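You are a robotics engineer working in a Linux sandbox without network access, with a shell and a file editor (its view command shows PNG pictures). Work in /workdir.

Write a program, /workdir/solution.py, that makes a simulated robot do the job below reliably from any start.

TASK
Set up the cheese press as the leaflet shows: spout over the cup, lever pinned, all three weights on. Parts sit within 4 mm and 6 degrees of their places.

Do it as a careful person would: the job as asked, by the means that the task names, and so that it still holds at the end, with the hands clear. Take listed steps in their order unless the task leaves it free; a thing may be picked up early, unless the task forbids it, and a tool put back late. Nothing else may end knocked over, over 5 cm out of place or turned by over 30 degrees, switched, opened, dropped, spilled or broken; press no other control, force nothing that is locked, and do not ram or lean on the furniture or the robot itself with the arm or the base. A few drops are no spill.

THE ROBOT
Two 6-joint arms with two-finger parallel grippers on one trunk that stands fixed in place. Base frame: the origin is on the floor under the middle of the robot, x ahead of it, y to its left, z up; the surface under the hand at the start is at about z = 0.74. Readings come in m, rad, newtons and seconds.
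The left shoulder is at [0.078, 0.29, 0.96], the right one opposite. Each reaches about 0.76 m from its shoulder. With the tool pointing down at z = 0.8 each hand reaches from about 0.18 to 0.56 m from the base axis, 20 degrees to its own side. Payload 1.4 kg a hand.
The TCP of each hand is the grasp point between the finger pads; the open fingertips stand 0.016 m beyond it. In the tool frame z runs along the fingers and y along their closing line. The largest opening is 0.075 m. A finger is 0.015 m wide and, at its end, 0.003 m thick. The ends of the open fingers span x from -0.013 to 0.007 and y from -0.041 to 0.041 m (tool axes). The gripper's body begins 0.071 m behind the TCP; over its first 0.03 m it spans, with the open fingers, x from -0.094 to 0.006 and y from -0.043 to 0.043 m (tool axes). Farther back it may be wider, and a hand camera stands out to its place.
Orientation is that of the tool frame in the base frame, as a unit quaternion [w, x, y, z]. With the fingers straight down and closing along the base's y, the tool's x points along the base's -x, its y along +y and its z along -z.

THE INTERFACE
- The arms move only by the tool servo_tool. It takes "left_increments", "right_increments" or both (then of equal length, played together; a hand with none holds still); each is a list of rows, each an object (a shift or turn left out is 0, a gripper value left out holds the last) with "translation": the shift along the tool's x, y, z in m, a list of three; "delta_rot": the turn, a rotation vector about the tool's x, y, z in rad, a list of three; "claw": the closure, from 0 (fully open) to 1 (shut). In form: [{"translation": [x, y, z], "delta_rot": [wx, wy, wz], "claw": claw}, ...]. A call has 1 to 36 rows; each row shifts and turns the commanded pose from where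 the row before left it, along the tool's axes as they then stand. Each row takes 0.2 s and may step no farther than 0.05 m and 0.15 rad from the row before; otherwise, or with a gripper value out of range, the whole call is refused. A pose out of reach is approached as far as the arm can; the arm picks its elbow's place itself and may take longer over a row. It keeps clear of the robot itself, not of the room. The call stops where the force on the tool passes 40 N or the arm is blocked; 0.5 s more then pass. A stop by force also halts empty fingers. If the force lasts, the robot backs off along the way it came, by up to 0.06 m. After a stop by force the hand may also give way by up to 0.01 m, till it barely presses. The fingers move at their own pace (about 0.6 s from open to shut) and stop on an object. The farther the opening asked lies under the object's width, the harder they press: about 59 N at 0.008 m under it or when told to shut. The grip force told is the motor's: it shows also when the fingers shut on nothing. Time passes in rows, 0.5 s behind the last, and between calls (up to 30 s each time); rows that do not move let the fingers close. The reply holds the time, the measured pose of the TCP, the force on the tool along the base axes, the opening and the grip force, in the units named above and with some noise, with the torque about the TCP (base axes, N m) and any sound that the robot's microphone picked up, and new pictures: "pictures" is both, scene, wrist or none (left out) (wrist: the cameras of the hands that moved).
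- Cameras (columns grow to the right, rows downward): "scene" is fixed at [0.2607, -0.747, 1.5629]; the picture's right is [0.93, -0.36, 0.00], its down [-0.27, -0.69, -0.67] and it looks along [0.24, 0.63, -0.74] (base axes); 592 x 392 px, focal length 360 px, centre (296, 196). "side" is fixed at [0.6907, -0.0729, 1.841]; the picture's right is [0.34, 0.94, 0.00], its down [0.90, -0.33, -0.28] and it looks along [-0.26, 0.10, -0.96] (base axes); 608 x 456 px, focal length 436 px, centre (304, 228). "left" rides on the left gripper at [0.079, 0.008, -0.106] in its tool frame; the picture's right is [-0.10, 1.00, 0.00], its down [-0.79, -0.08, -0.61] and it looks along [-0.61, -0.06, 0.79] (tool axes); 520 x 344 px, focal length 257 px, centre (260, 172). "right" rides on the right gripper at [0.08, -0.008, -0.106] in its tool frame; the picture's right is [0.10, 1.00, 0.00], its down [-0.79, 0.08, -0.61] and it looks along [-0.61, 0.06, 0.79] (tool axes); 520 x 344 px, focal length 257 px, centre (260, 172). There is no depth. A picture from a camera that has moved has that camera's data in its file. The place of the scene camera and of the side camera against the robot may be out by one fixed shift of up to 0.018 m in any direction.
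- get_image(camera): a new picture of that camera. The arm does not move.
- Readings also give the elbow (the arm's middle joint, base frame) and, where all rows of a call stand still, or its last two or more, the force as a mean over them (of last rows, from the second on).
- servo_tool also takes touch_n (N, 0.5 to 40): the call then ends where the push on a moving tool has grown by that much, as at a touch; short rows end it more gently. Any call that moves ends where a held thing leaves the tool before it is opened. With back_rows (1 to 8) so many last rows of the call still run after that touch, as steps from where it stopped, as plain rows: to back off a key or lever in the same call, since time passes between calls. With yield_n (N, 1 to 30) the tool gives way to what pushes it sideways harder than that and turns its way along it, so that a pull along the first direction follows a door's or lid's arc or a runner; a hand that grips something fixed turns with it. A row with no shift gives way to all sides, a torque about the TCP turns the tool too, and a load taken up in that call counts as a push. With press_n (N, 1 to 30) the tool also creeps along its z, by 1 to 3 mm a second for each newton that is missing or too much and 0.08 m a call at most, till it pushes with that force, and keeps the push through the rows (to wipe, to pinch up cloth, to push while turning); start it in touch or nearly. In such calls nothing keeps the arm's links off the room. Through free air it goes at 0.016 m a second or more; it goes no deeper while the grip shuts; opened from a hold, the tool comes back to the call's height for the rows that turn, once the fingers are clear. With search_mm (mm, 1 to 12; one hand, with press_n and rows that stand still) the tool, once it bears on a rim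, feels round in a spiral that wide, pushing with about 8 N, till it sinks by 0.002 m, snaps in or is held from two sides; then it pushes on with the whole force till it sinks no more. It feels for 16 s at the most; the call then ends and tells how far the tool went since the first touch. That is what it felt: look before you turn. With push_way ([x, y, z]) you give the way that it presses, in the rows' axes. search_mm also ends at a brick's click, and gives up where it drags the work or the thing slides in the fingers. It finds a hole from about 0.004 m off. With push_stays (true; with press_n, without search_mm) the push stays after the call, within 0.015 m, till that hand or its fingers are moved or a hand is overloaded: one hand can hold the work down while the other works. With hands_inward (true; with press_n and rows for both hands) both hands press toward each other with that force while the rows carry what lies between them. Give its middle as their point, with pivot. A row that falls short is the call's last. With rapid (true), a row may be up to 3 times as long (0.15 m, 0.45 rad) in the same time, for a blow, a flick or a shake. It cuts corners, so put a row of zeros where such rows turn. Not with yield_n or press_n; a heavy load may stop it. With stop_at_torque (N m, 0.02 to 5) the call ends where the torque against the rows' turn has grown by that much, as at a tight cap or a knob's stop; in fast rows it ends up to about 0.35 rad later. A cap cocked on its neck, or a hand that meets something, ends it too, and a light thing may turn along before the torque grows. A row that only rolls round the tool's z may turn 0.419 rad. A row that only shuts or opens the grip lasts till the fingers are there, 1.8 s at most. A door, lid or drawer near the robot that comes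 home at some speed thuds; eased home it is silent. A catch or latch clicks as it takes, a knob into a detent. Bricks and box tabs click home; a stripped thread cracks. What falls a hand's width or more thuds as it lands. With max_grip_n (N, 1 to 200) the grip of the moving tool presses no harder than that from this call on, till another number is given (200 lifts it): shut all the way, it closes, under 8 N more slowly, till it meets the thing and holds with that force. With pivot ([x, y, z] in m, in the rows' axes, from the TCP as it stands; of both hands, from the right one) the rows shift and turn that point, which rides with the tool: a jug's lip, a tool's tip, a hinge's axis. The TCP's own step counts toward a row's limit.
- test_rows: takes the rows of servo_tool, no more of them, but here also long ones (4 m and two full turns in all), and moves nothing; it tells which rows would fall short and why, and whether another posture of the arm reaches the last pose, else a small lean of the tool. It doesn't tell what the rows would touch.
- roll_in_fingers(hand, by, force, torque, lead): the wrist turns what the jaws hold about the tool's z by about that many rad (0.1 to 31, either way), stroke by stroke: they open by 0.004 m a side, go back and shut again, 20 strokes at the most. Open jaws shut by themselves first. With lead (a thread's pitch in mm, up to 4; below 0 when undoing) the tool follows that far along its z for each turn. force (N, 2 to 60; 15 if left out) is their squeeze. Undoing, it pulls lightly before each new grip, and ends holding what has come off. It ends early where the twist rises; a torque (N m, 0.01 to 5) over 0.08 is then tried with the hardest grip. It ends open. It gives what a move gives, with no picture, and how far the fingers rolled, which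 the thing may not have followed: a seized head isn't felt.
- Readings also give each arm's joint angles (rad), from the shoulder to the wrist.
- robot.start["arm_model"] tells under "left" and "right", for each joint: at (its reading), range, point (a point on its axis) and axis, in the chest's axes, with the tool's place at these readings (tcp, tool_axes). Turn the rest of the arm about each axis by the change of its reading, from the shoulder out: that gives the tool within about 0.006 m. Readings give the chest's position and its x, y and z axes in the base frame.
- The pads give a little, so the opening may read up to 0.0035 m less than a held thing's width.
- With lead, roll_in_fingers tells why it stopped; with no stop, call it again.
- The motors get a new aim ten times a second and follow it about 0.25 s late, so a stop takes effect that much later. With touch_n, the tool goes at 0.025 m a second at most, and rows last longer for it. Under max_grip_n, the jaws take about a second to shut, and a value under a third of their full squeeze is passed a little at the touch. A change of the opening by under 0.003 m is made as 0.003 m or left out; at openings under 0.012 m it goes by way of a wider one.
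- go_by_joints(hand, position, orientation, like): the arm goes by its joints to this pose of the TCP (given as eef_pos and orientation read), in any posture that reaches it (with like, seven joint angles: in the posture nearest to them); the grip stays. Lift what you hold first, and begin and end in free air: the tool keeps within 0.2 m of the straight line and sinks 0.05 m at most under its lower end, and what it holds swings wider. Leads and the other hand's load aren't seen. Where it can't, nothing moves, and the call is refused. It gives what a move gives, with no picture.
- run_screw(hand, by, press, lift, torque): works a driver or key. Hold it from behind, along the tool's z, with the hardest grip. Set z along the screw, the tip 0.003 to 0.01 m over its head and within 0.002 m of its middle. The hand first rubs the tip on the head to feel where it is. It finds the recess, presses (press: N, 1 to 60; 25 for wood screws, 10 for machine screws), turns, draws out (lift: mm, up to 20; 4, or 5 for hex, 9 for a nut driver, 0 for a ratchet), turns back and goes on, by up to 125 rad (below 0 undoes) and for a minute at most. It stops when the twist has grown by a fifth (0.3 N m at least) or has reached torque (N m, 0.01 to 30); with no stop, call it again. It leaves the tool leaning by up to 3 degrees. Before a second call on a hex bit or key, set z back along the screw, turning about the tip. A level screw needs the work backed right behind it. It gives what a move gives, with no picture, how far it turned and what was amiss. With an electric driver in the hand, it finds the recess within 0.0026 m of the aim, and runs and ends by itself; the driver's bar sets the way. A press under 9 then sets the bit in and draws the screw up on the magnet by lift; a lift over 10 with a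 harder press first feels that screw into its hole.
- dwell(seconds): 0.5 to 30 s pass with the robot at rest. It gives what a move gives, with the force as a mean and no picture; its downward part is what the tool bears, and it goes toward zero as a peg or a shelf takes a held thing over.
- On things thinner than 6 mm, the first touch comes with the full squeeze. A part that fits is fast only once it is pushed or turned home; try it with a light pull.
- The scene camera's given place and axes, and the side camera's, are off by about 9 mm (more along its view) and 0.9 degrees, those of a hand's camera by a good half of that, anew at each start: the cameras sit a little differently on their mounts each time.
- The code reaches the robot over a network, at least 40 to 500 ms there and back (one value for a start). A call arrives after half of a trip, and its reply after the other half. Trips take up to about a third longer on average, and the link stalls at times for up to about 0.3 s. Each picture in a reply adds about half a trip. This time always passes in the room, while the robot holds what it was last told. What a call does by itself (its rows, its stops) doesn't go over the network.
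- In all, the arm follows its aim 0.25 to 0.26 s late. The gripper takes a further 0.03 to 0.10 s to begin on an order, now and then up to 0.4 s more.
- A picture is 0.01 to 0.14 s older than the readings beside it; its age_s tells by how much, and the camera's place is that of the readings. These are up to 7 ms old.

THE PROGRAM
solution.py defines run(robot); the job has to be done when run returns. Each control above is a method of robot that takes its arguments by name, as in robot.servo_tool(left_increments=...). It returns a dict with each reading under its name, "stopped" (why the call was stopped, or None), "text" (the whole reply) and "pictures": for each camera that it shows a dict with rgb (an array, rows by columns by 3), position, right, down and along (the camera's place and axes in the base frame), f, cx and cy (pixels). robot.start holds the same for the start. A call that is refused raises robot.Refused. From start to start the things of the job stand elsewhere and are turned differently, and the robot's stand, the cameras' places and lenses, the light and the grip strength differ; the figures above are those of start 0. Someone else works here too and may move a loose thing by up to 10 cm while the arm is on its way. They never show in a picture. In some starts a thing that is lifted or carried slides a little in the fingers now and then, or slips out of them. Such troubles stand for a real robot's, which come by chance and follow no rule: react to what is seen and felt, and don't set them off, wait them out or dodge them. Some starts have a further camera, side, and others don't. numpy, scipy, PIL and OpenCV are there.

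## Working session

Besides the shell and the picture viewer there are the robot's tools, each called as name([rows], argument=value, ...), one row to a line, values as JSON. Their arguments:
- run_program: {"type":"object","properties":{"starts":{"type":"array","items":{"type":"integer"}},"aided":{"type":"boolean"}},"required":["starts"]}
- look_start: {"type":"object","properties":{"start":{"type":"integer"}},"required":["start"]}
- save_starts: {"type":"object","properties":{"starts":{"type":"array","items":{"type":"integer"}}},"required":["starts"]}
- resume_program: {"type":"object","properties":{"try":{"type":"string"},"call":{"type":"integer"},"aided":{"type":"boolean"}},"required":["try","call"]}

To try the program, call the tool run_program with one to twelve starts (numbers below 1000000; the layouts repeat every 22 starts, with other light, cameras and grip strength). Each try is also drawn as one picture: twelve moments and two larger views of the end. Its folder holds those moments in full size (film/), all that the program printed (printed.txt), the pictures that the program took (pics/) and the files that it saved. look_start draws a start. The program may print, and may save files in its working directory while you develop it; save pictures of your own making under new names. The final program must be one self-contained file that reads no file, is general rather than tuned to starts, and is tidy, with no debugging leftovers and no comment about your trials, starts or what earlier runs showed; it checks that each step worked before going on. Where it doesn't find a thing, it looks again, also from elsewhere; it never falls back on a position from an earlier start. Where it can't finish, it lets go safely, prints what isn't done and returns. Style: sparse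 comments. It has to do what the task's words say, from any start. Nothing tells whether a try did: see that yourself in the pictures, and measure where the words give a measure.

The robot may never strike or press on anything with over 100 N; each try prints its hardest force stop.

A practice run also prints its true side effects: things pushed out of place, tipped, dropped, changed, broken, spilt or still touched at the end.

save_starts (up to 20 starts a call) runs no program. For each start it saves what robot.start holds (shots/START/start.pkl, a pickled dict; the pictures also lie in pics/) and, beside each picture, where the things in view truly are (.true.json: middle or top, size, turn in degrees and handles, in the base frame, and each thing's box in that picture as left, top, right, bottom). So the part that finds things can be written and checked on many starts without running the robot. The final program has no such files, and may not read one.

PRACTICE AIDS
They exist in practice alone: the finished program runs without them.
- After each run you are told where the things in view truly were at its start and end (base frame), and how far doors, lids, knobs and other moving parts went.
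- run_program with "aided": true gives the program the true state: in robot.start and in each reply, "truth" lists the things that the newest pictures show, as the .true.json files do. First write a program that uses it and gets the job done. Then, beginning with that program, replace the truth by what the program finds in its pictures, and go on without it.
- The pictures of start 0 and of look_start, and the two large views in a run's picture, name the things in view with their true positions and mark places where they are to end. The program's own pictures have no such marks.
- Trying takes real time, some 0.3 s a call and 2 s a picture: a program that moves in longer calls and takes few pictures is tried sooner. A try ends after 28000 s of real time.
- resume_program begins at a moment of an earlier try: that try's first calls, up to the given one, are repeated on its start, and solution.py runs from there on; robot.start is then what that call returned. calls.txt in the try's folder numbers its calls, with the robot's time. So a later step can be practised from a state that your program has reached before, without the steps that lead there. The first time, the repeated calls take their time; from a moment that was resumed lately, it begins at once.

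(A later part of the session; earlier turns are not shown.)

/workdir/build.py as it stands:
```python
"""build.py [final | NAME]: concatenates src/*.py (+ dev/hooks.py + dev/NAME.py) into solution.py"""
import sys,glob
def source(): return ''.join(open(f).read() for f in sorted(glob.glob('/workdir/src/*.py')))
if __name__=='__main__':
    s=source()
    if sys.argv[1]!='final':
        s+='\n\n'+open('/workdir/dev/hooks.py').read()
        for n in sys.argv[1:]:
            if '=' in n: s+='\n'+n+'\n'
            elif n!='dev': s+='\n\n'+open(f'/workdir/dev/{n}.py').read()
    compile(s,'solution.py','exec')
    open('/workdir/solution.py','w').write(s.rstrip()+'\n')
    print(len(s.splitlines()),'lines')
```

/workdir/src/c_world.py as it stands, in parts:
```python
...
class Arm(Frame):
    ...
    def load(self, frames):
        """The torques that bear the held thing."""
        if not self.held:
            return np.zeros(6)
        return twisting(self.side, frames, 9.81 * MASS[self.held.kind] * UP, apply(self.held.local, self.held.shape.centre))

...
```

View /workdir/runs/027_start233/film.png

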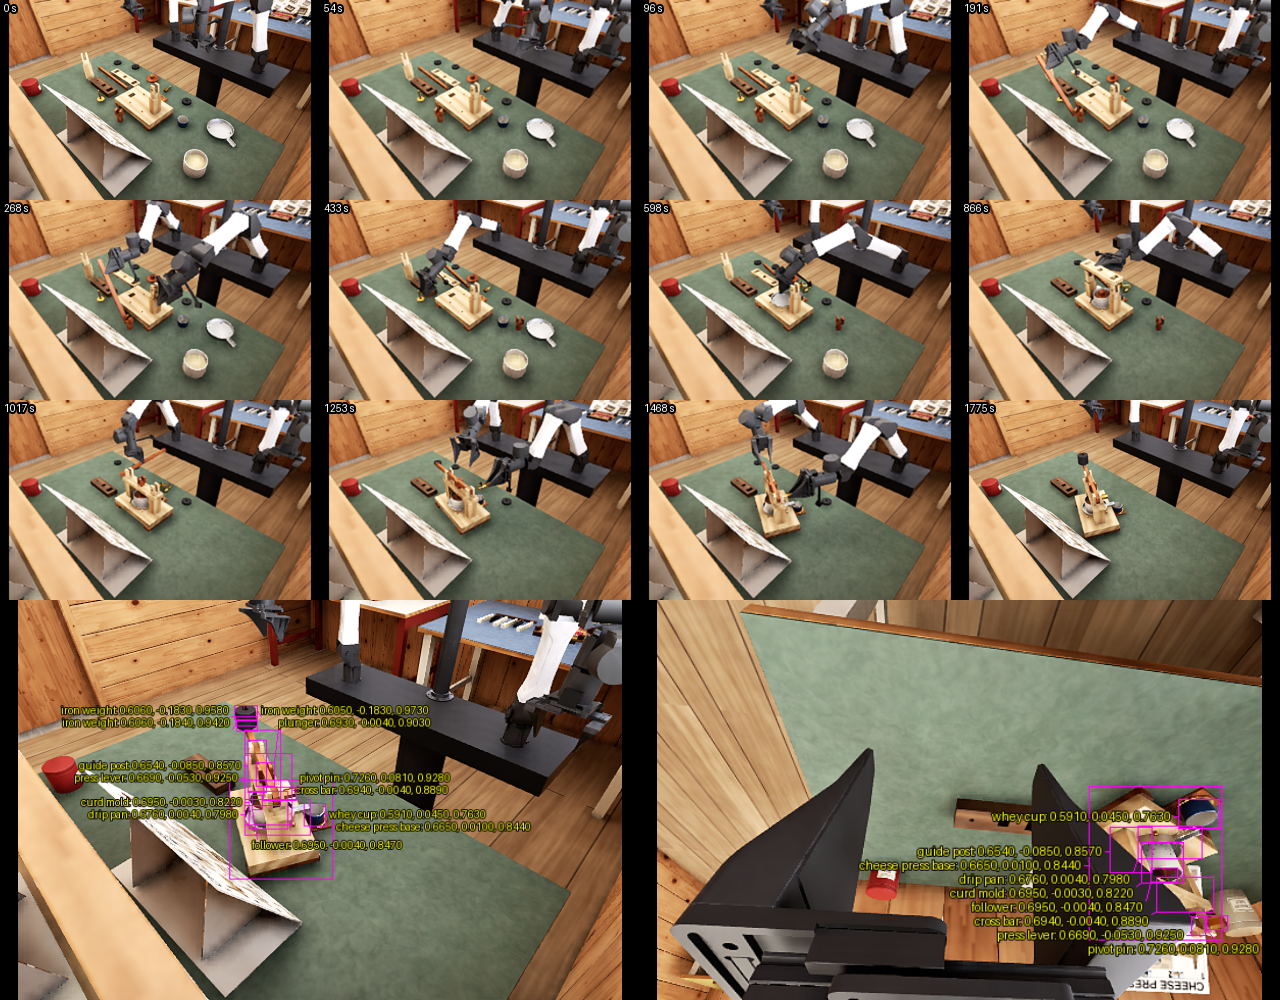

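View /workdir/runs/027_start230/film.png

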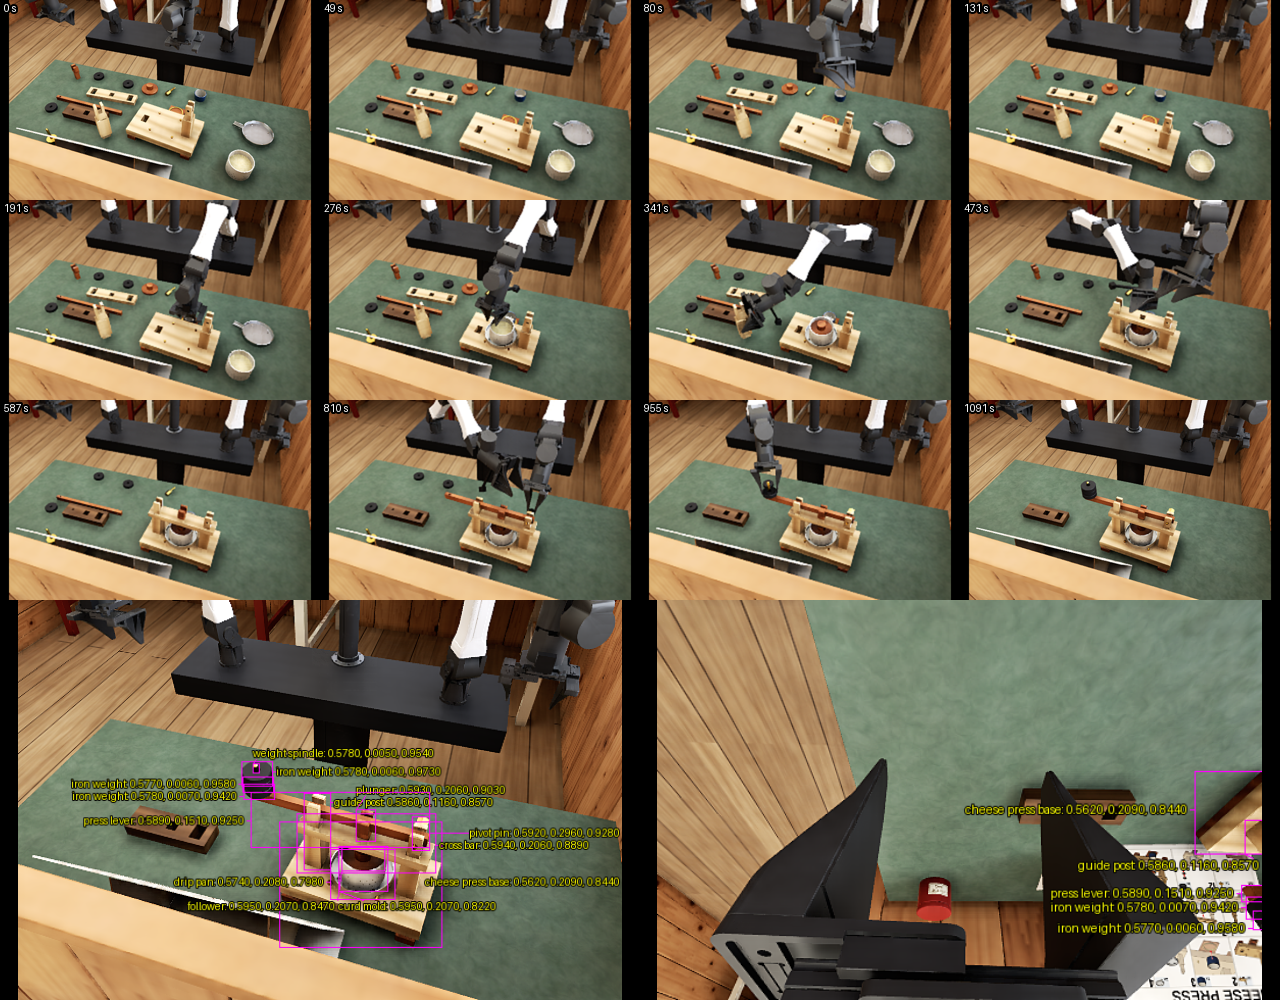

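View /workdir/runs/027_start235/film.png

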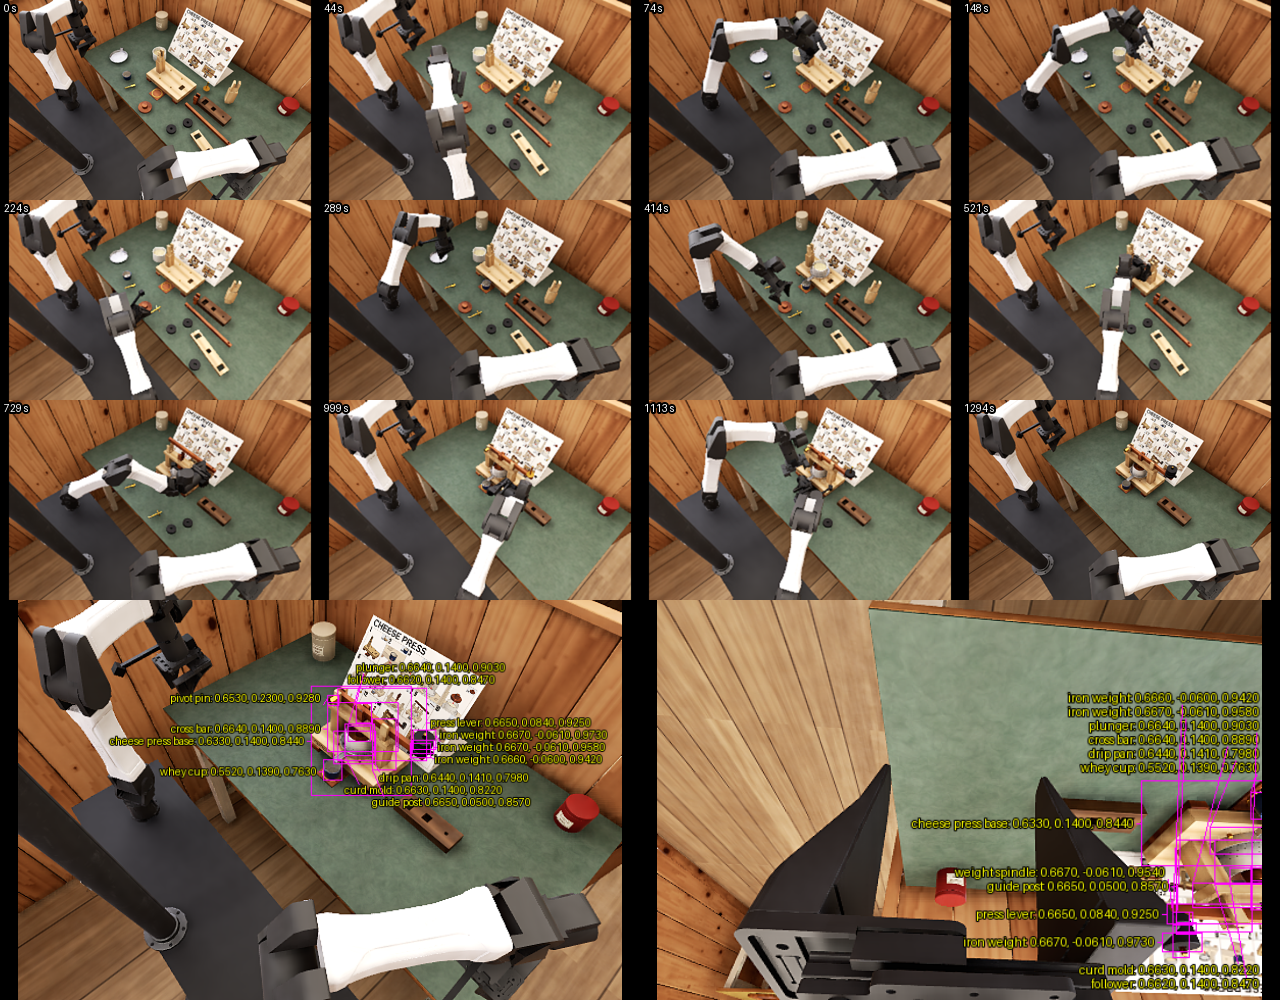

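```bash
cd /workdir; awk '$2>1000 && $2<1520' runs/027_start233/calls.txt | awk '{printf "%s:%s%s ", $1, $2, ($4=="get_image"?"*":"")} END{print ""}'; ls runs/027_start233/pics | grep png | tr '\n' ' ' | cut -c1-4000; echo; cat mont.py; cat runs/027_start233/pics/$(ls runs/027_start233/pics | grep json | tail -1)
```

```text
414:1001.5 415:1002.1* 416:1004.3 417:1004.8* 418:1006.6 419:1008.2 420:1010.7 421:1011.2* 422:1017.4 423:1022.3 424:1022.8* 425:1030.9 426:1031.7* 427:1033.9 428:1034.4* 429:1036.4 430:1038.0 431:1039.6 432:1041.0 433:1043.3 434:1048.0 435:1054.7 436:1055.5* 437:1061.7 438:1063.5 439:1065.1 440:1065.6* 441:1066.4* 442:1068.4 443:1070.0 444:1071.9 445:1073.5 446:1075.4 447:1077.1 448:1079.3 449:1081.1 450:1083.1 451:1083.5* 452:1084.4* 453:1086.2 454:1087.8 455:1091.8 456:1092.3* 457:1093.4* 458:1102.6 459:1110.4 460:1116.3 461:1116.8* 462:1119.0 463:1119.5* 464:1121.5 465:1122.9 466:1124.3 467:1125.9 468:1128.2 469:1128.8* 470:1137.1 471:1137.7* 472:1143.3 473:1143.8* 474:1145.9 475:1146.4* 476:1148.4 477:1150.4 478:1152.1 479:1153.6 480:1155.8 481:1163.2 482:1169.2 483:1169.7* 484:1176.9 485:1178.6 486:1179.1* 487:1180.0* 488:1181.9 489:1183.6 490:1185.1 491:1186.7 492:1188.1 493:1190.0 494:1191.7 495:1193.3 496:1193.8* 497:1194.7* 498:1199.4 499:1199.9* 500:1202.0 501:1203.6 502:1204.0* 503:1206.1 504:1207.7 505:1209.3 506:1210.0* 507:1211.0* 508:1213.0 509:1214.4 510:1215.8 511:1217.3 512:1217.8* 513:1218.9* 514:1220.6 515:1222.0 516:1223.5 517:1224.9 518:1226.9 519:1228.6 520:1230.3 521:1232.0 522:1233.4 523:1235.0 524:1237.1 525:1243.3 526:1243.9* 527:1245.1* 528:1247.0 529:1247.6* 530:1248.6* 531:1251.3 532:1253.1 533:1258.0 534:1259.7 535:1261.1 536:1261.7* 537:1262.6* 538:1264.4 539:1265.8 540:1267.2 541:1269.0 542:1270.7 543:1271.2* 544:1272.2*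 545:1278.9 546:1279.5* 547:1281.7 548:1282.1* 549:1284.2 550:1285.9 551:1286.5* 552:1287.5* 553:1289.5 554:1291.0 555:1292.4 556:1293.9 557:1294.4* 558:1295.4* 559:1297.2 560:1298.7 561:1300.3 562:1301.8 563:1303.7 564:1305.4 565:1307.0 566:1308.3 567:1310.0 568:1311.9 569:1317.8 570:1322.6 571:1323.1* 572:1324.2* 573:1326.2 574:1326.8* 575:1327.7* 576:1328.7* 577:1329.7* 578:1335.7 579:1340.9 580:1341.5* 581:1343.7 582:1345.2 583:1346.6 584:1347.2* 585:1349.1 586:1350.8 587:1352.2 588:1353.8 589:1354.3* 590:1355.4* 591:1357.4 592:1358.8 593:1360.2 594:1361.7 595:1362.2* 596:1363.2* 597:1365.1 598:1366.5 599:1367.9 600:1369.4 601:1371.3 602:1372.9 603:1374.3 604:1375.9 605:1378.3 606:1384.0 607:1384.5* 608:1385.6* 609:1387.9 610:1389.8 611:1391.6 612:1393.2 613:1394.8 614:1396.2 615:1397.6 616:1398.2* 617:1399.1* 618:1401.8 619:1403.3 620:1404.9 621:1406.6 622:1411.3 623:1413.0 624:1413.7* 625:1414.6* 626:1416.5 627:1417.9 628:1419.4 629:1420.9 630:1422.4 631:1424.2 632:1425.8 633:1426.3* 634:1427.3* 635:1433.7 636:1434.1* 637:1436.4 638:1436.9* 639:1439.1 640:1440.5 641:1441.9 642:1443.3 643:1444.9 644:1445.4* 645:1446.4* 646:1448.6 647:1450.0 648:1451.4 649:1452.8 650:1453.4* 651:1454.3* 652:1456.3 653:1457.7 654:1459.5 655:1461.1 656:1462.6 657:1464.3 658:1468.4 659:1472.3 660:1473.0* 661:1473.9* 662:1476.2 663:1478.1 664:1479.7 665:1481.0 666:1482.6 667:1484.1 668:1484.6* 669:1485.6* 670:1487.7 671:1489.4 672:1491.6 673:1492.1* 674:1493.1* 675:1501.0 676:1507.5 677:1508.0* 678:1510.4 679:1510.8* 680:1512.9 681:1514.3 682:1516.0 683:1518.4 684:1518.8* 
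000_left.png 000_right.png 000_scene.png 000_side.png 004_right.png 007_right.png 009_right.png 014_right.png 018_right.png 021_right.png 023_right.png 026_right.png 029_right.png 032_right.png 036_left.png 039_left.png 042_left.png 045_left.png 048_left.png 050_left.png 053_left.png 055_left.png 058_left.png 062_left.png 067_right.png 070_right.png 077_right.png 080_right.png 082_left.png 091_left.png 094_right.png 097_left.png 104_left.png 108_right.png 110_left.png 119_left.png 123_right.png 125_left.png 132_left.png 135_right.png 138_left.png 147_left.png 152_right.png 159_right.png 162_left.png 164_left.png 172_left.png 174_left.png 181_left.png 184_right.png 188_right.png 192_right.png 195_right.png 202_right.png 205_left.png 208_left.png 212_left.png 214_left.png 216_left.png 225_left.png 229_left.png 231_left.png 233_left.png 238_left.png 240_left.png 246_left.png 250_left.png 252_left.png 257_left.png 259_left.png 261_left.png 273_left.png 278_left.png 282_left.png 285_left.png 287_left.png 292_left.png 294_left.png 296_left.png 305_left.png 309_left.png 311_left.png 313_left.png 318_left.png 320_left.png 323_left.png 331_left.png 335_left.png 338_right.png 341_right.png 346_right.png 348_right.png 352_right.png 353_left.png 364_right.png 365_left.png 369_right.png 370_left.png 373_right.png 375_right.png 382_right.png 384_right.png 386_left.png 388_left.png 398_left.png 401_left.png 402_right.png 420_left.png 421_right.png 425_left.png 426_right.png 431_left.png 433_left.png 437_left.png 439_left.png 442_left.png 454_left.png 459_left.png 463_left.png 466_right.png 468_right.png 472_right.png 476_right.png 478_left.png 480_left.png 488_left.png 492_left.png 493_right.png 504_left.png 505_right.png 509_left.png 510_right.png 514_right.png 516_right.png 522_right.png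 525_right.png 527_left.png 529_left.png 537_left.png 540_left.png 541_right.png 551_left.png 552_right.png 554_right.png 557_right.png 561_left.png 562_right.png 567_left.png 568_right.png 581_left.png 582_right.png 584_left.png 585_right.png 592_left.png 593_right.png 599_left.png 600_right.png 602_right.png 604_right.png 607_left.png 608_right.png 613_left.png 614_right.png 628_left.png 629_right.png 631_left.png 632_right.png 633_left.png 634_right.png 637_right.png 641_right.png 646_left.png 647_right.png 652_left.png 653_right.png 664_left.png 665_right.png 674_left.png 675_right.png 682_left.png 683_right.png 691_left.png 692_right.png 694_right.png 696_right.png 702_left.png 703_right.png 708_left.png 709_right.png 719_left.png 720_right.png 727_left.png 728_right.png 732_left.png 733_right.png 736_right.png 738_right.png 743_right.png 746_right.png 749_right.png 750_left.png 759_right.png 760_left.png 764_right.png 765_left.png 768_right.png 770_right.png 776_right.png 778_right.png 780_right.png 792_right.png 797_right.png 799_right.png 801_right.png 805_right.png 807_right.png 809_right.png 821_right.png 825_right.png 827_right.png 829_right.png 833_right.png 835_right.png 837_right.png 849_right.png 854_right.png 858_right.png 861_left.png 864_right.png 

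import sys
from PIL import Image, ImageDraw
def mont(files,out,cols=2,scale=1,rot=False,crop=None,labels=None):
    ims=[]
    for i,f in enumerate(files):
        im=Image.open(f).convert('RGB') if isinstance(f,str) else Image.fromarray(f)
        if crop: im=im.crop(crop)
        if rot: im=im.transpose(Image.ROTATE_180)
        if scale!=1: im=im.resize((int(im.width*scale),int(im.height*scale)),Image.LANCZOS)
        lab=labels[i] if labels else (f.split('/')[-1] if isinstance(f,str) else str(i))
        ImageDraw.Draw(im).text((3,3),lab,fill=(255,0,255)); ims.append(im)
    w=max(i.width for i in ims);h=max(i.height for i in ims)
    M=Image.new('RGB',(w*cols,h*((len(ims)+cols-1)//cols)))
    for i,im in enumerate(ims): M.paste(im,((i%cols)*w,(i//cols)*h))
    M.save(out)
if __name__=='__main__':
    mont(sys.argv[4:],sys.argv[1],int(sys.argv[2]),float(sys.argv[3]))
{"position": [0.3739, -0.1967, 1.0535], "right": [0.6388, 0.5871, 0.4973], "down": [0.0217, -0.6598, 0.7511], "along": [0.769, -0.469, -0.4343], "f": 257.3, "cx": 260.0, "cy": 172.0, "age_s": 0.018}
```

```bash
cd /workdir; P=runs/027_start233/pics; python mont.py v/a.png 4 0.92 $(for n in 537_left 540_left 541_right 551_left 552_right 554_right 557_right 561_left 562_right 567_left 568_right 581_left 582_right 584_left 585_right 592_left; do echo $P/$n.png; done); python mont.py v/b.png 4 0.92 $(for n in 593_right 599_left 600_right 604_right 607_left 608_right 613_left 614_right 628_left 629_right 631_left 632_right 633_left 634_right 646_left 647_right; do echo $P/$n.png; done); python mont.py v/c.png 4 0.92 $(for n in 652_left 653_right 664_left 665_right 674_left 675_right 682_left 683_right 691_left 692_right 708_left 709_right 719_left 720_right 727_left 728_right; do echo $P/$n.png; done); python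 - <<'E'
import json,glob,numpy as np
for f in sorted(glob.glob('/workdir/runs/027_start233/pics/*_left.json')):
    n=int(f.split('/')[-1][:3])
    if 535<n<735:
        j=json.load(open(f)); print(n,j['position'],j['along'])
E
```

```text
537 [0.4217, 0.0853, 0.8451] [0.7923, -0.0387, 0.6089]
540 [0.4382, 0.0841, 0.8468] [0.7644, -0.0401, 0.6435]
551 [0.4545, 0.0829, 0.8508] [0.7829, -0.0426, 0.6208]
561 [0.4547, 0.0829, 0.8506] [0.7834, -0.0435, 0.6201]
567 [0.4548, 0.0828, 0.8504] [0.7835, -0.0437, 0.6199]
581 [0.4787, 0.0915, 0.8525] [0.784, -0.0731, 0.6164]
584 [0.4783, 0.091, 0.8523] [0.7837, -0.0736, 0.6168]
592 [0.4721, 0.1168, 0.851] [0.7725, -0.1522, 0.6166]
599 [0.4878, 0.1124, 0.8573] [0.7763, -0.1445, 0.6135]
607 [0.488, 0.1124, 0.857] [0.777, -0.1446, 0.6127]
613 [0.4881, 0.1124, 0.8568] [0.7772, -0.1447, 0.6124]
628 [0.5124, 0.1173, 0.8515] [0.7691, -0.169, 0.6164]
631 [0.5121, 0.1167, 0.8515] [0.7684, -0.1646, 0.6185]
633 [0.5121, 0.1167, 0.8515] [0.7684, -0.1646, 0.6186]
646 [0.5122, 0.1167, 0.8514] [0.7681, -0.1646, 0.6189]
652 [0.5122, 0.1167, 0.8514] [0.7681, -0.1644, 0.6189]
664 [0.5248, 0.1277, 0.8531] [0.7605, -0.2164, 0.6121]
674 [0.5579, 0.1295, 0.854] [0.7524, -0.2569, 0.6066]
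682 [0.5495, 0.1602, 0.8533] [0.6975, -0.3687, 0.6146]
691 [0.5655, 0.1548, 0.8569] [0.715, -0.3666, 0.5954]
702 [0.5658, 0.1544, 0.857] [0.7145, -0.3667, 0.5959]
708 [0.5659, 0.1543, 0.8569] [0.7145, -0.3667, 0.5959]
719 [0.5795, 0.1484, 0.8544] [0.7031, -0.3659, 0.6098]
727 [0.6028, 0.1412, 0.8551] [0.6956, -0.3786, 0.6105]
732 [0.6051, 0.1426, 0.9138] [0.6915, -0.3753, 0.6172]
```

View /workdir/v/a.png

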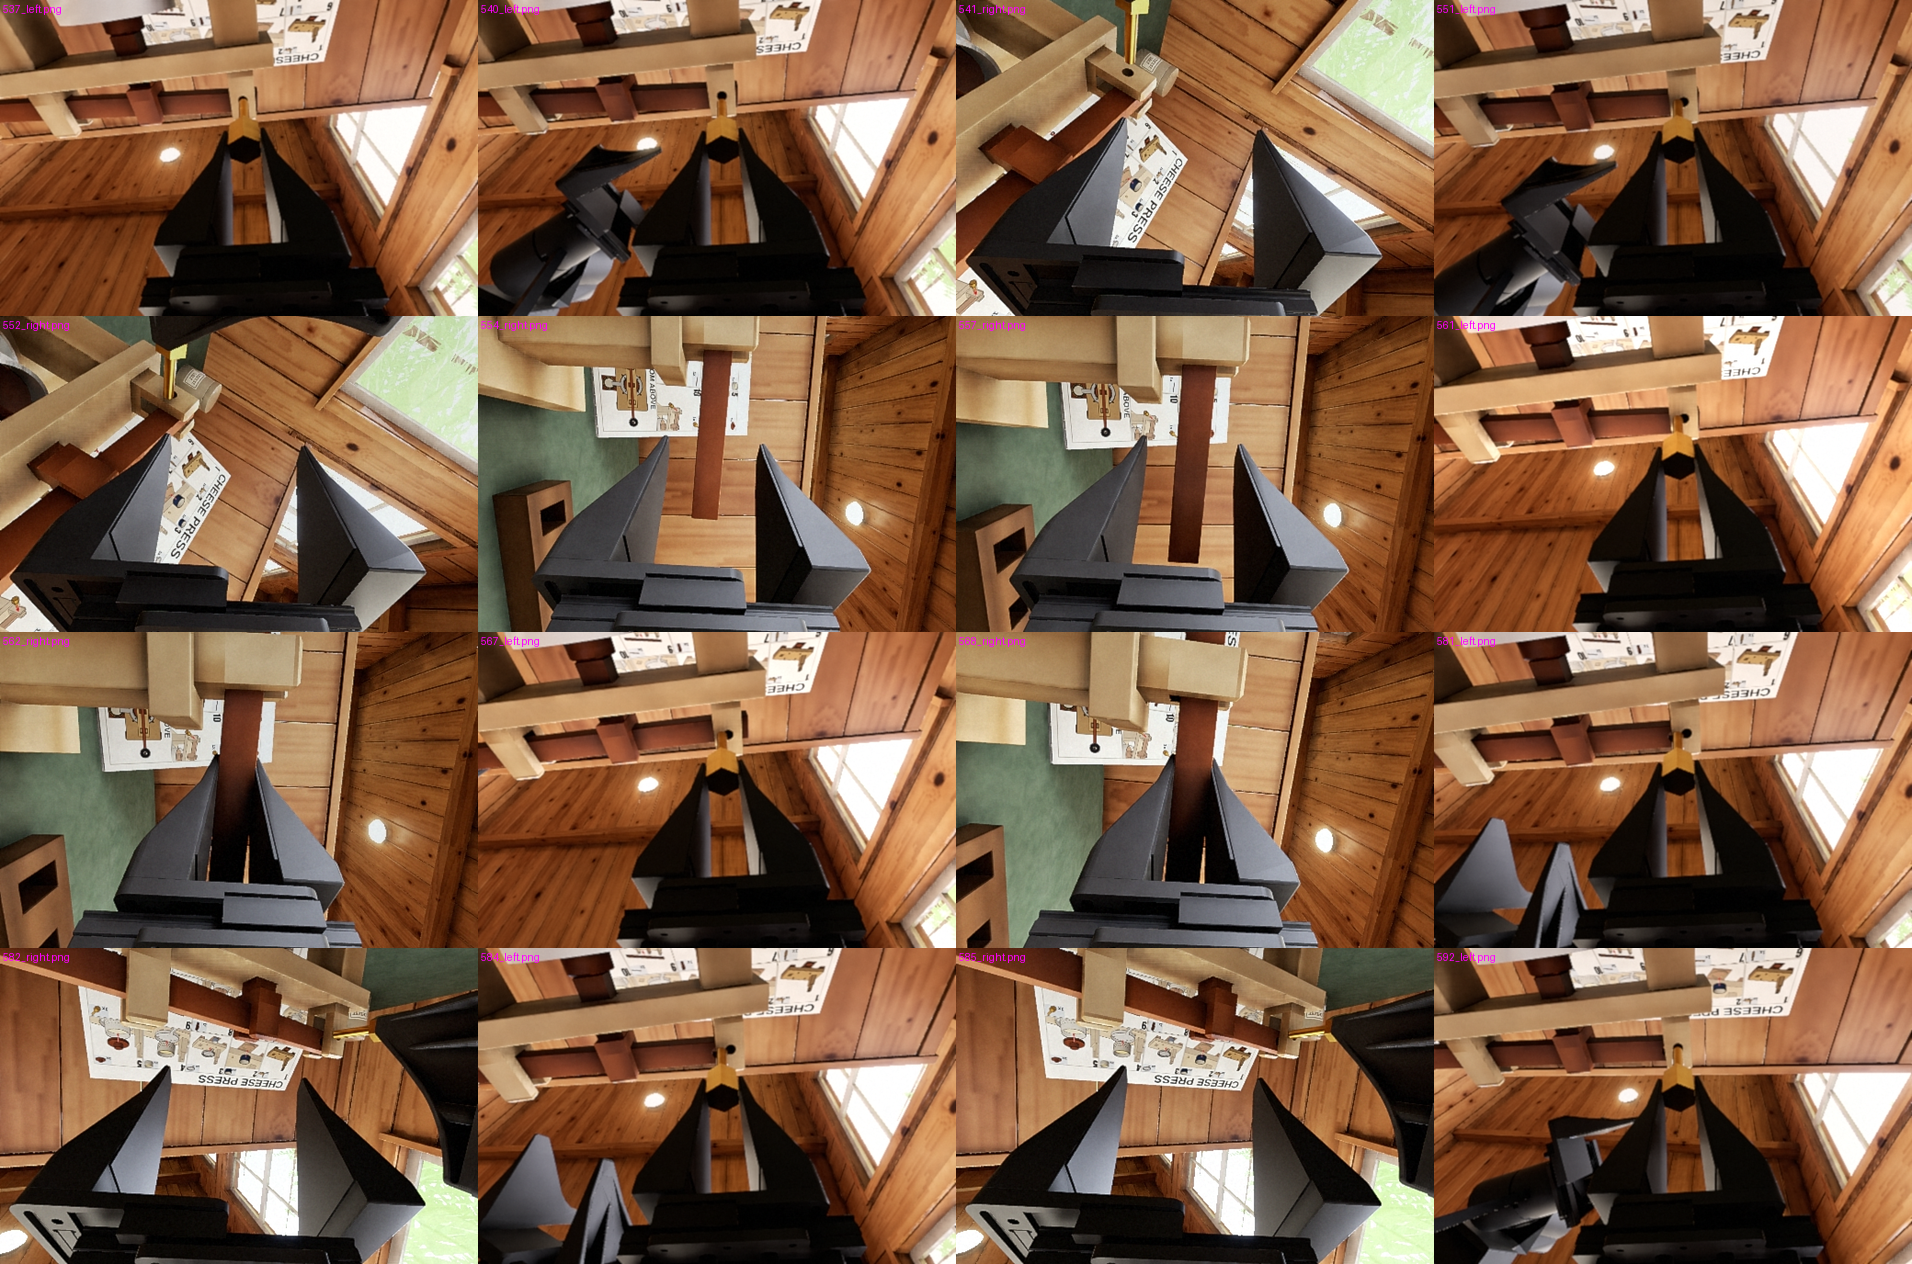

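View /workdir/v/b.png

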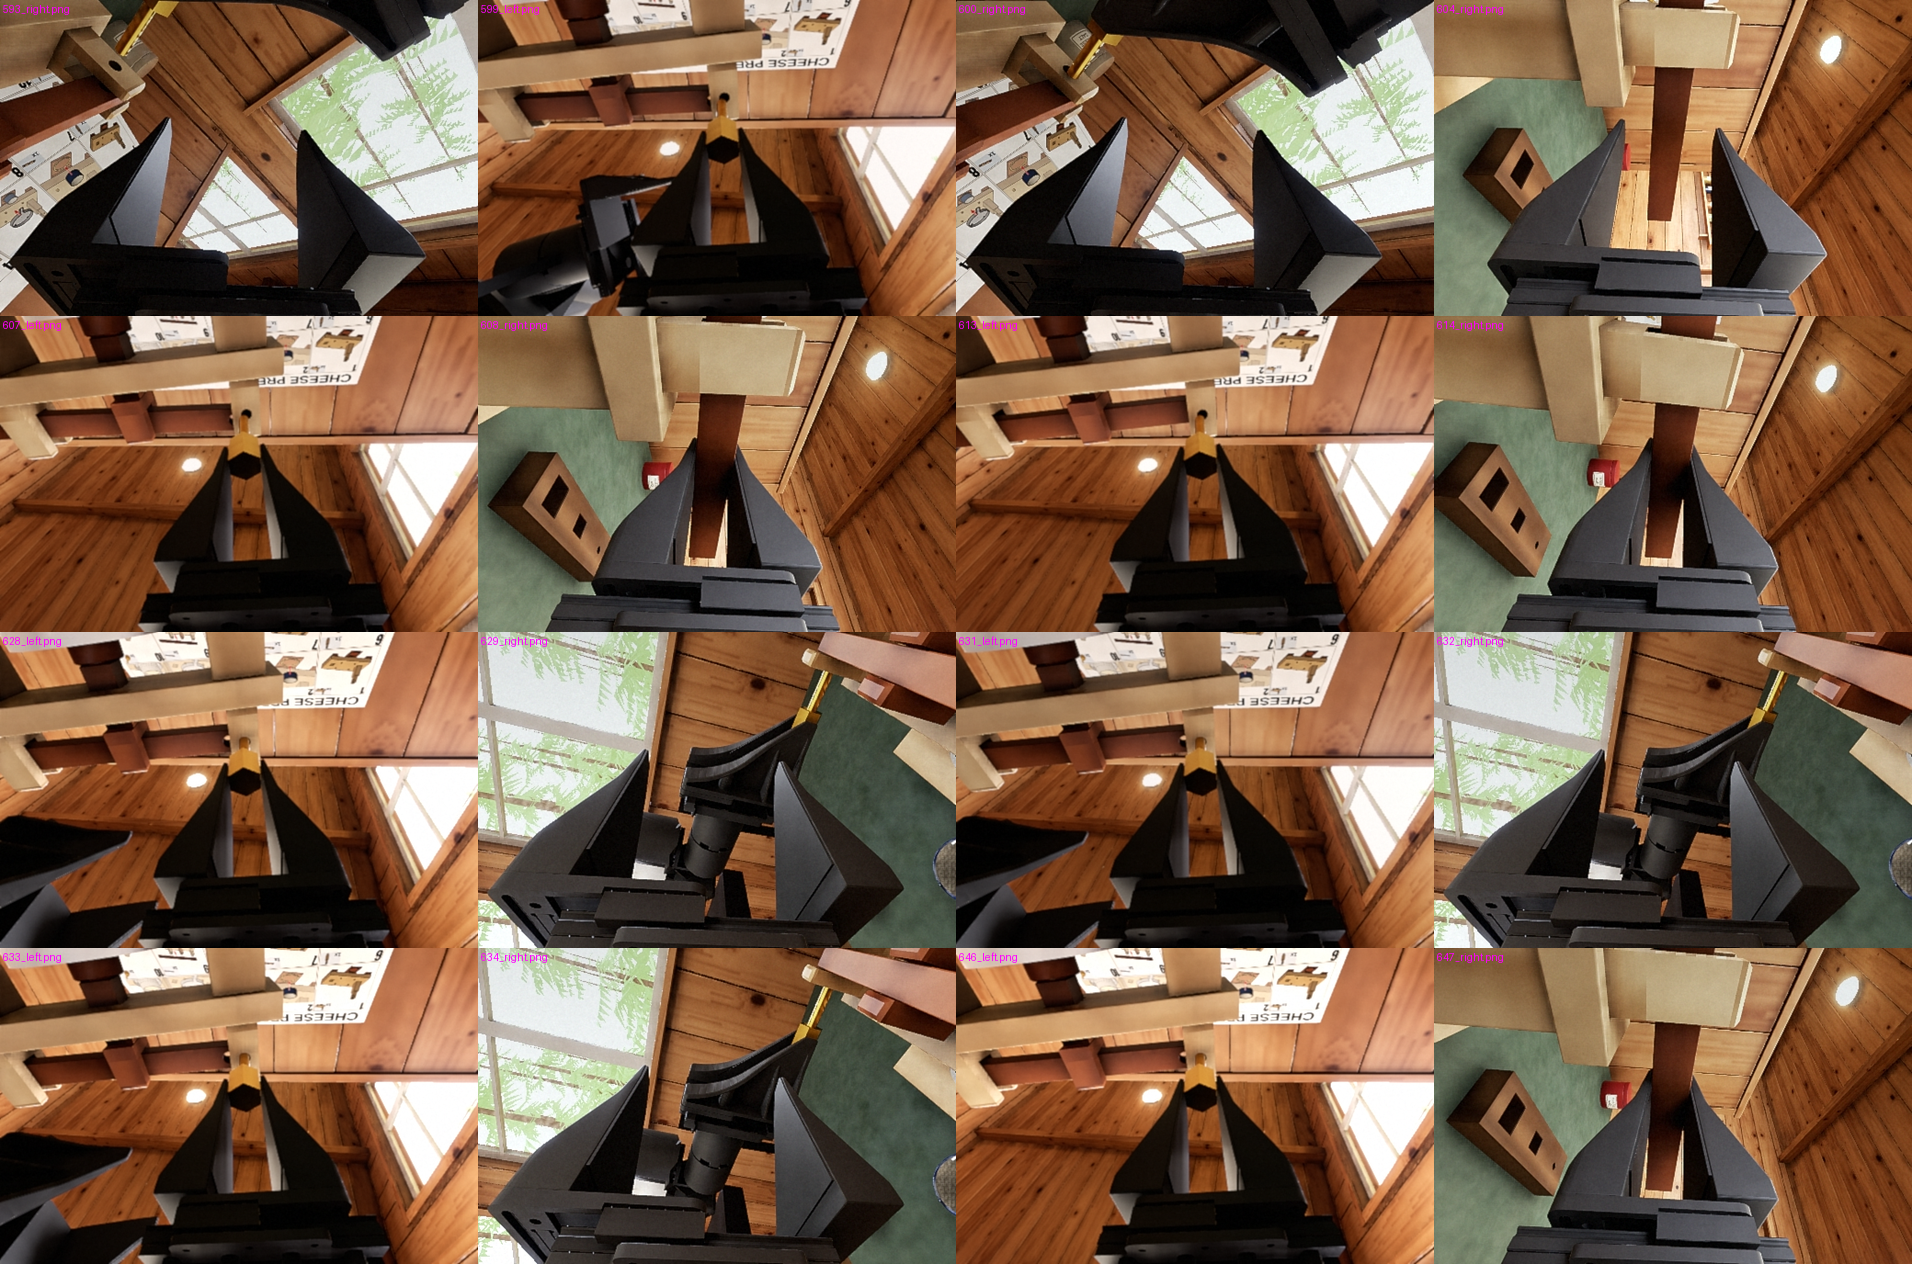

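```bash
cd /workdir
cp /tmp/final_027.py /workdir/dev/final_027.txt; python build.py dev LIMIT=2200 UPTO=9; for f in runs/02[2346]_start*/log.txt; do echo "$f $(awk '/STEP pin/{p=1} /STEP spindle/{p=0} p' $f | grep -c 'THREAD') $(awk '/STEP pin/{p=1} /STEP spindle/{p=0} p' $f | grep -c 'WITHDRAW') $(awk '/STEP pin/{p=1} /STEP spindle/{p=0} p' $f | grep -c 'press (')"; done | awk '{printf "%s:%s/%s/%s  ", substr($1,6,12), $2,$3,$4} END{print ""}'
```

```text
2940 lines
022_start186:1/0/4  022_start187:1/0/3  022_start188:1/0/4  022_start189:0/0/0  022_start190:1/0/3  022_start191:1/0/1  022_start192:1/0/1  022_start193:1/0/2  022_start194:1/0/4  022_start195:1/0/2  023_start209:1/0/3  023_start210:1/0/1  023_start211:1/0/1  023_start212:1/0/1  023_start213:1/0/2  023_start214:1/0/4  023_start215:1/0/4  023_start216:1/0/1  023_start217:1/0/1  023_start218:1/0/2  024_start219:1/0/2  024_start220:1/0/4  024_start221:1/0/1  024_start222:0/0/0  024_start223:1/0/3  024_start224:1/0/3  024_start225:1/0/3  024_start226:1/0/2  024_start227:1/0/3  024_start228:1/0/4  026_start222:1/0/2  026_start224:1/0/1  
```

run_program(starts=[233])

```text
start 233: the program ran to its end; ended at 1466 s after 632 calls; force stops 0; side effects: none; picture: runs/028_start233/film.png
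truly, at the start (base frame, m): cheese press base middle [0.605, -0.01, 0.844], turned -90.0 degrees; whey cup middle [0.573, 0.202, 0.757], turned -26.0 degrees; drip pan middle [0.492, 0.368, 0.75], turned 158.0 degrees; curd mold middle [0.718, 0.38, 0.77], turned 125.0 degrees; follower middle [0.413, -0.177, 0.757], turned -150.0 degrees; guide post middle [0.686, -0.452, 0.831], turned 61.0 degrees; cross bar middle [0.53, -0.306, 0.749], turned -90.0 degrees; plunger middle [0.77, -0.028, 0.78], turned 29.0 degrees; press lever middle [0.585, -0.369, 0.75], turned -92.0 degrees; pivot pin middle [0.422, -0.035, 0.749], turned 99.0 degrees; weight spindle middle [0.756, -0.223, 0.78], turned 85.0 degrees; iron weight middle [0.435, 0.114, 0.748], turned -35.0 degrees; iron weight middle [0.396, -0.364, 0.748], turned -84.0 degrees; iron weight middle [0.447, -0.5, 0.748], turned -146.0 degrees
truly, at the end (base frame, m): cheese press base middle [0.604, 0.014, 0.844], turned -90.0 degrees; whey cup middle [0.524, 0.012, 0.763], turned 17.0 degrees; drip pan middle [0.615, 0.013, 0.798], turned -91.0 degrees; curd mold middle [0.636, 0.013, 0.822], turned 99.0 degrees; follower middle [0.637, 0.012, 0.847], turned -134.0 degrees; guide post middle [0.636, -0.077, 0.857], turned 90.0 degrees; cross bar middle [0.636, 0.014, 0.889], turned 90.0 degrees; plunger middle [0.636, 0.015, 0.904], turned 90.0 degrees; press lever middle [0.636, -0.042, 0.927], turned -90.0 degrees; pivot pin middle [0.627, 0.103, 0.927], turned -91.0 degrees; weight spindle middle [0.413, 0.038, 0.754], turned -118.0 degrees; iron weight middle [0.435, 0.114, 0.748], turned -35.0 degrees; iron weight middle [0.396, -0.364, 0.748], turned -84.0 degrees; iron weight middle [0.447,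 -0.5, 0.748], turned -146.0 degrees; leaflet middle [0.921, 0.038, 0.873], turned -87.0 degrees
```

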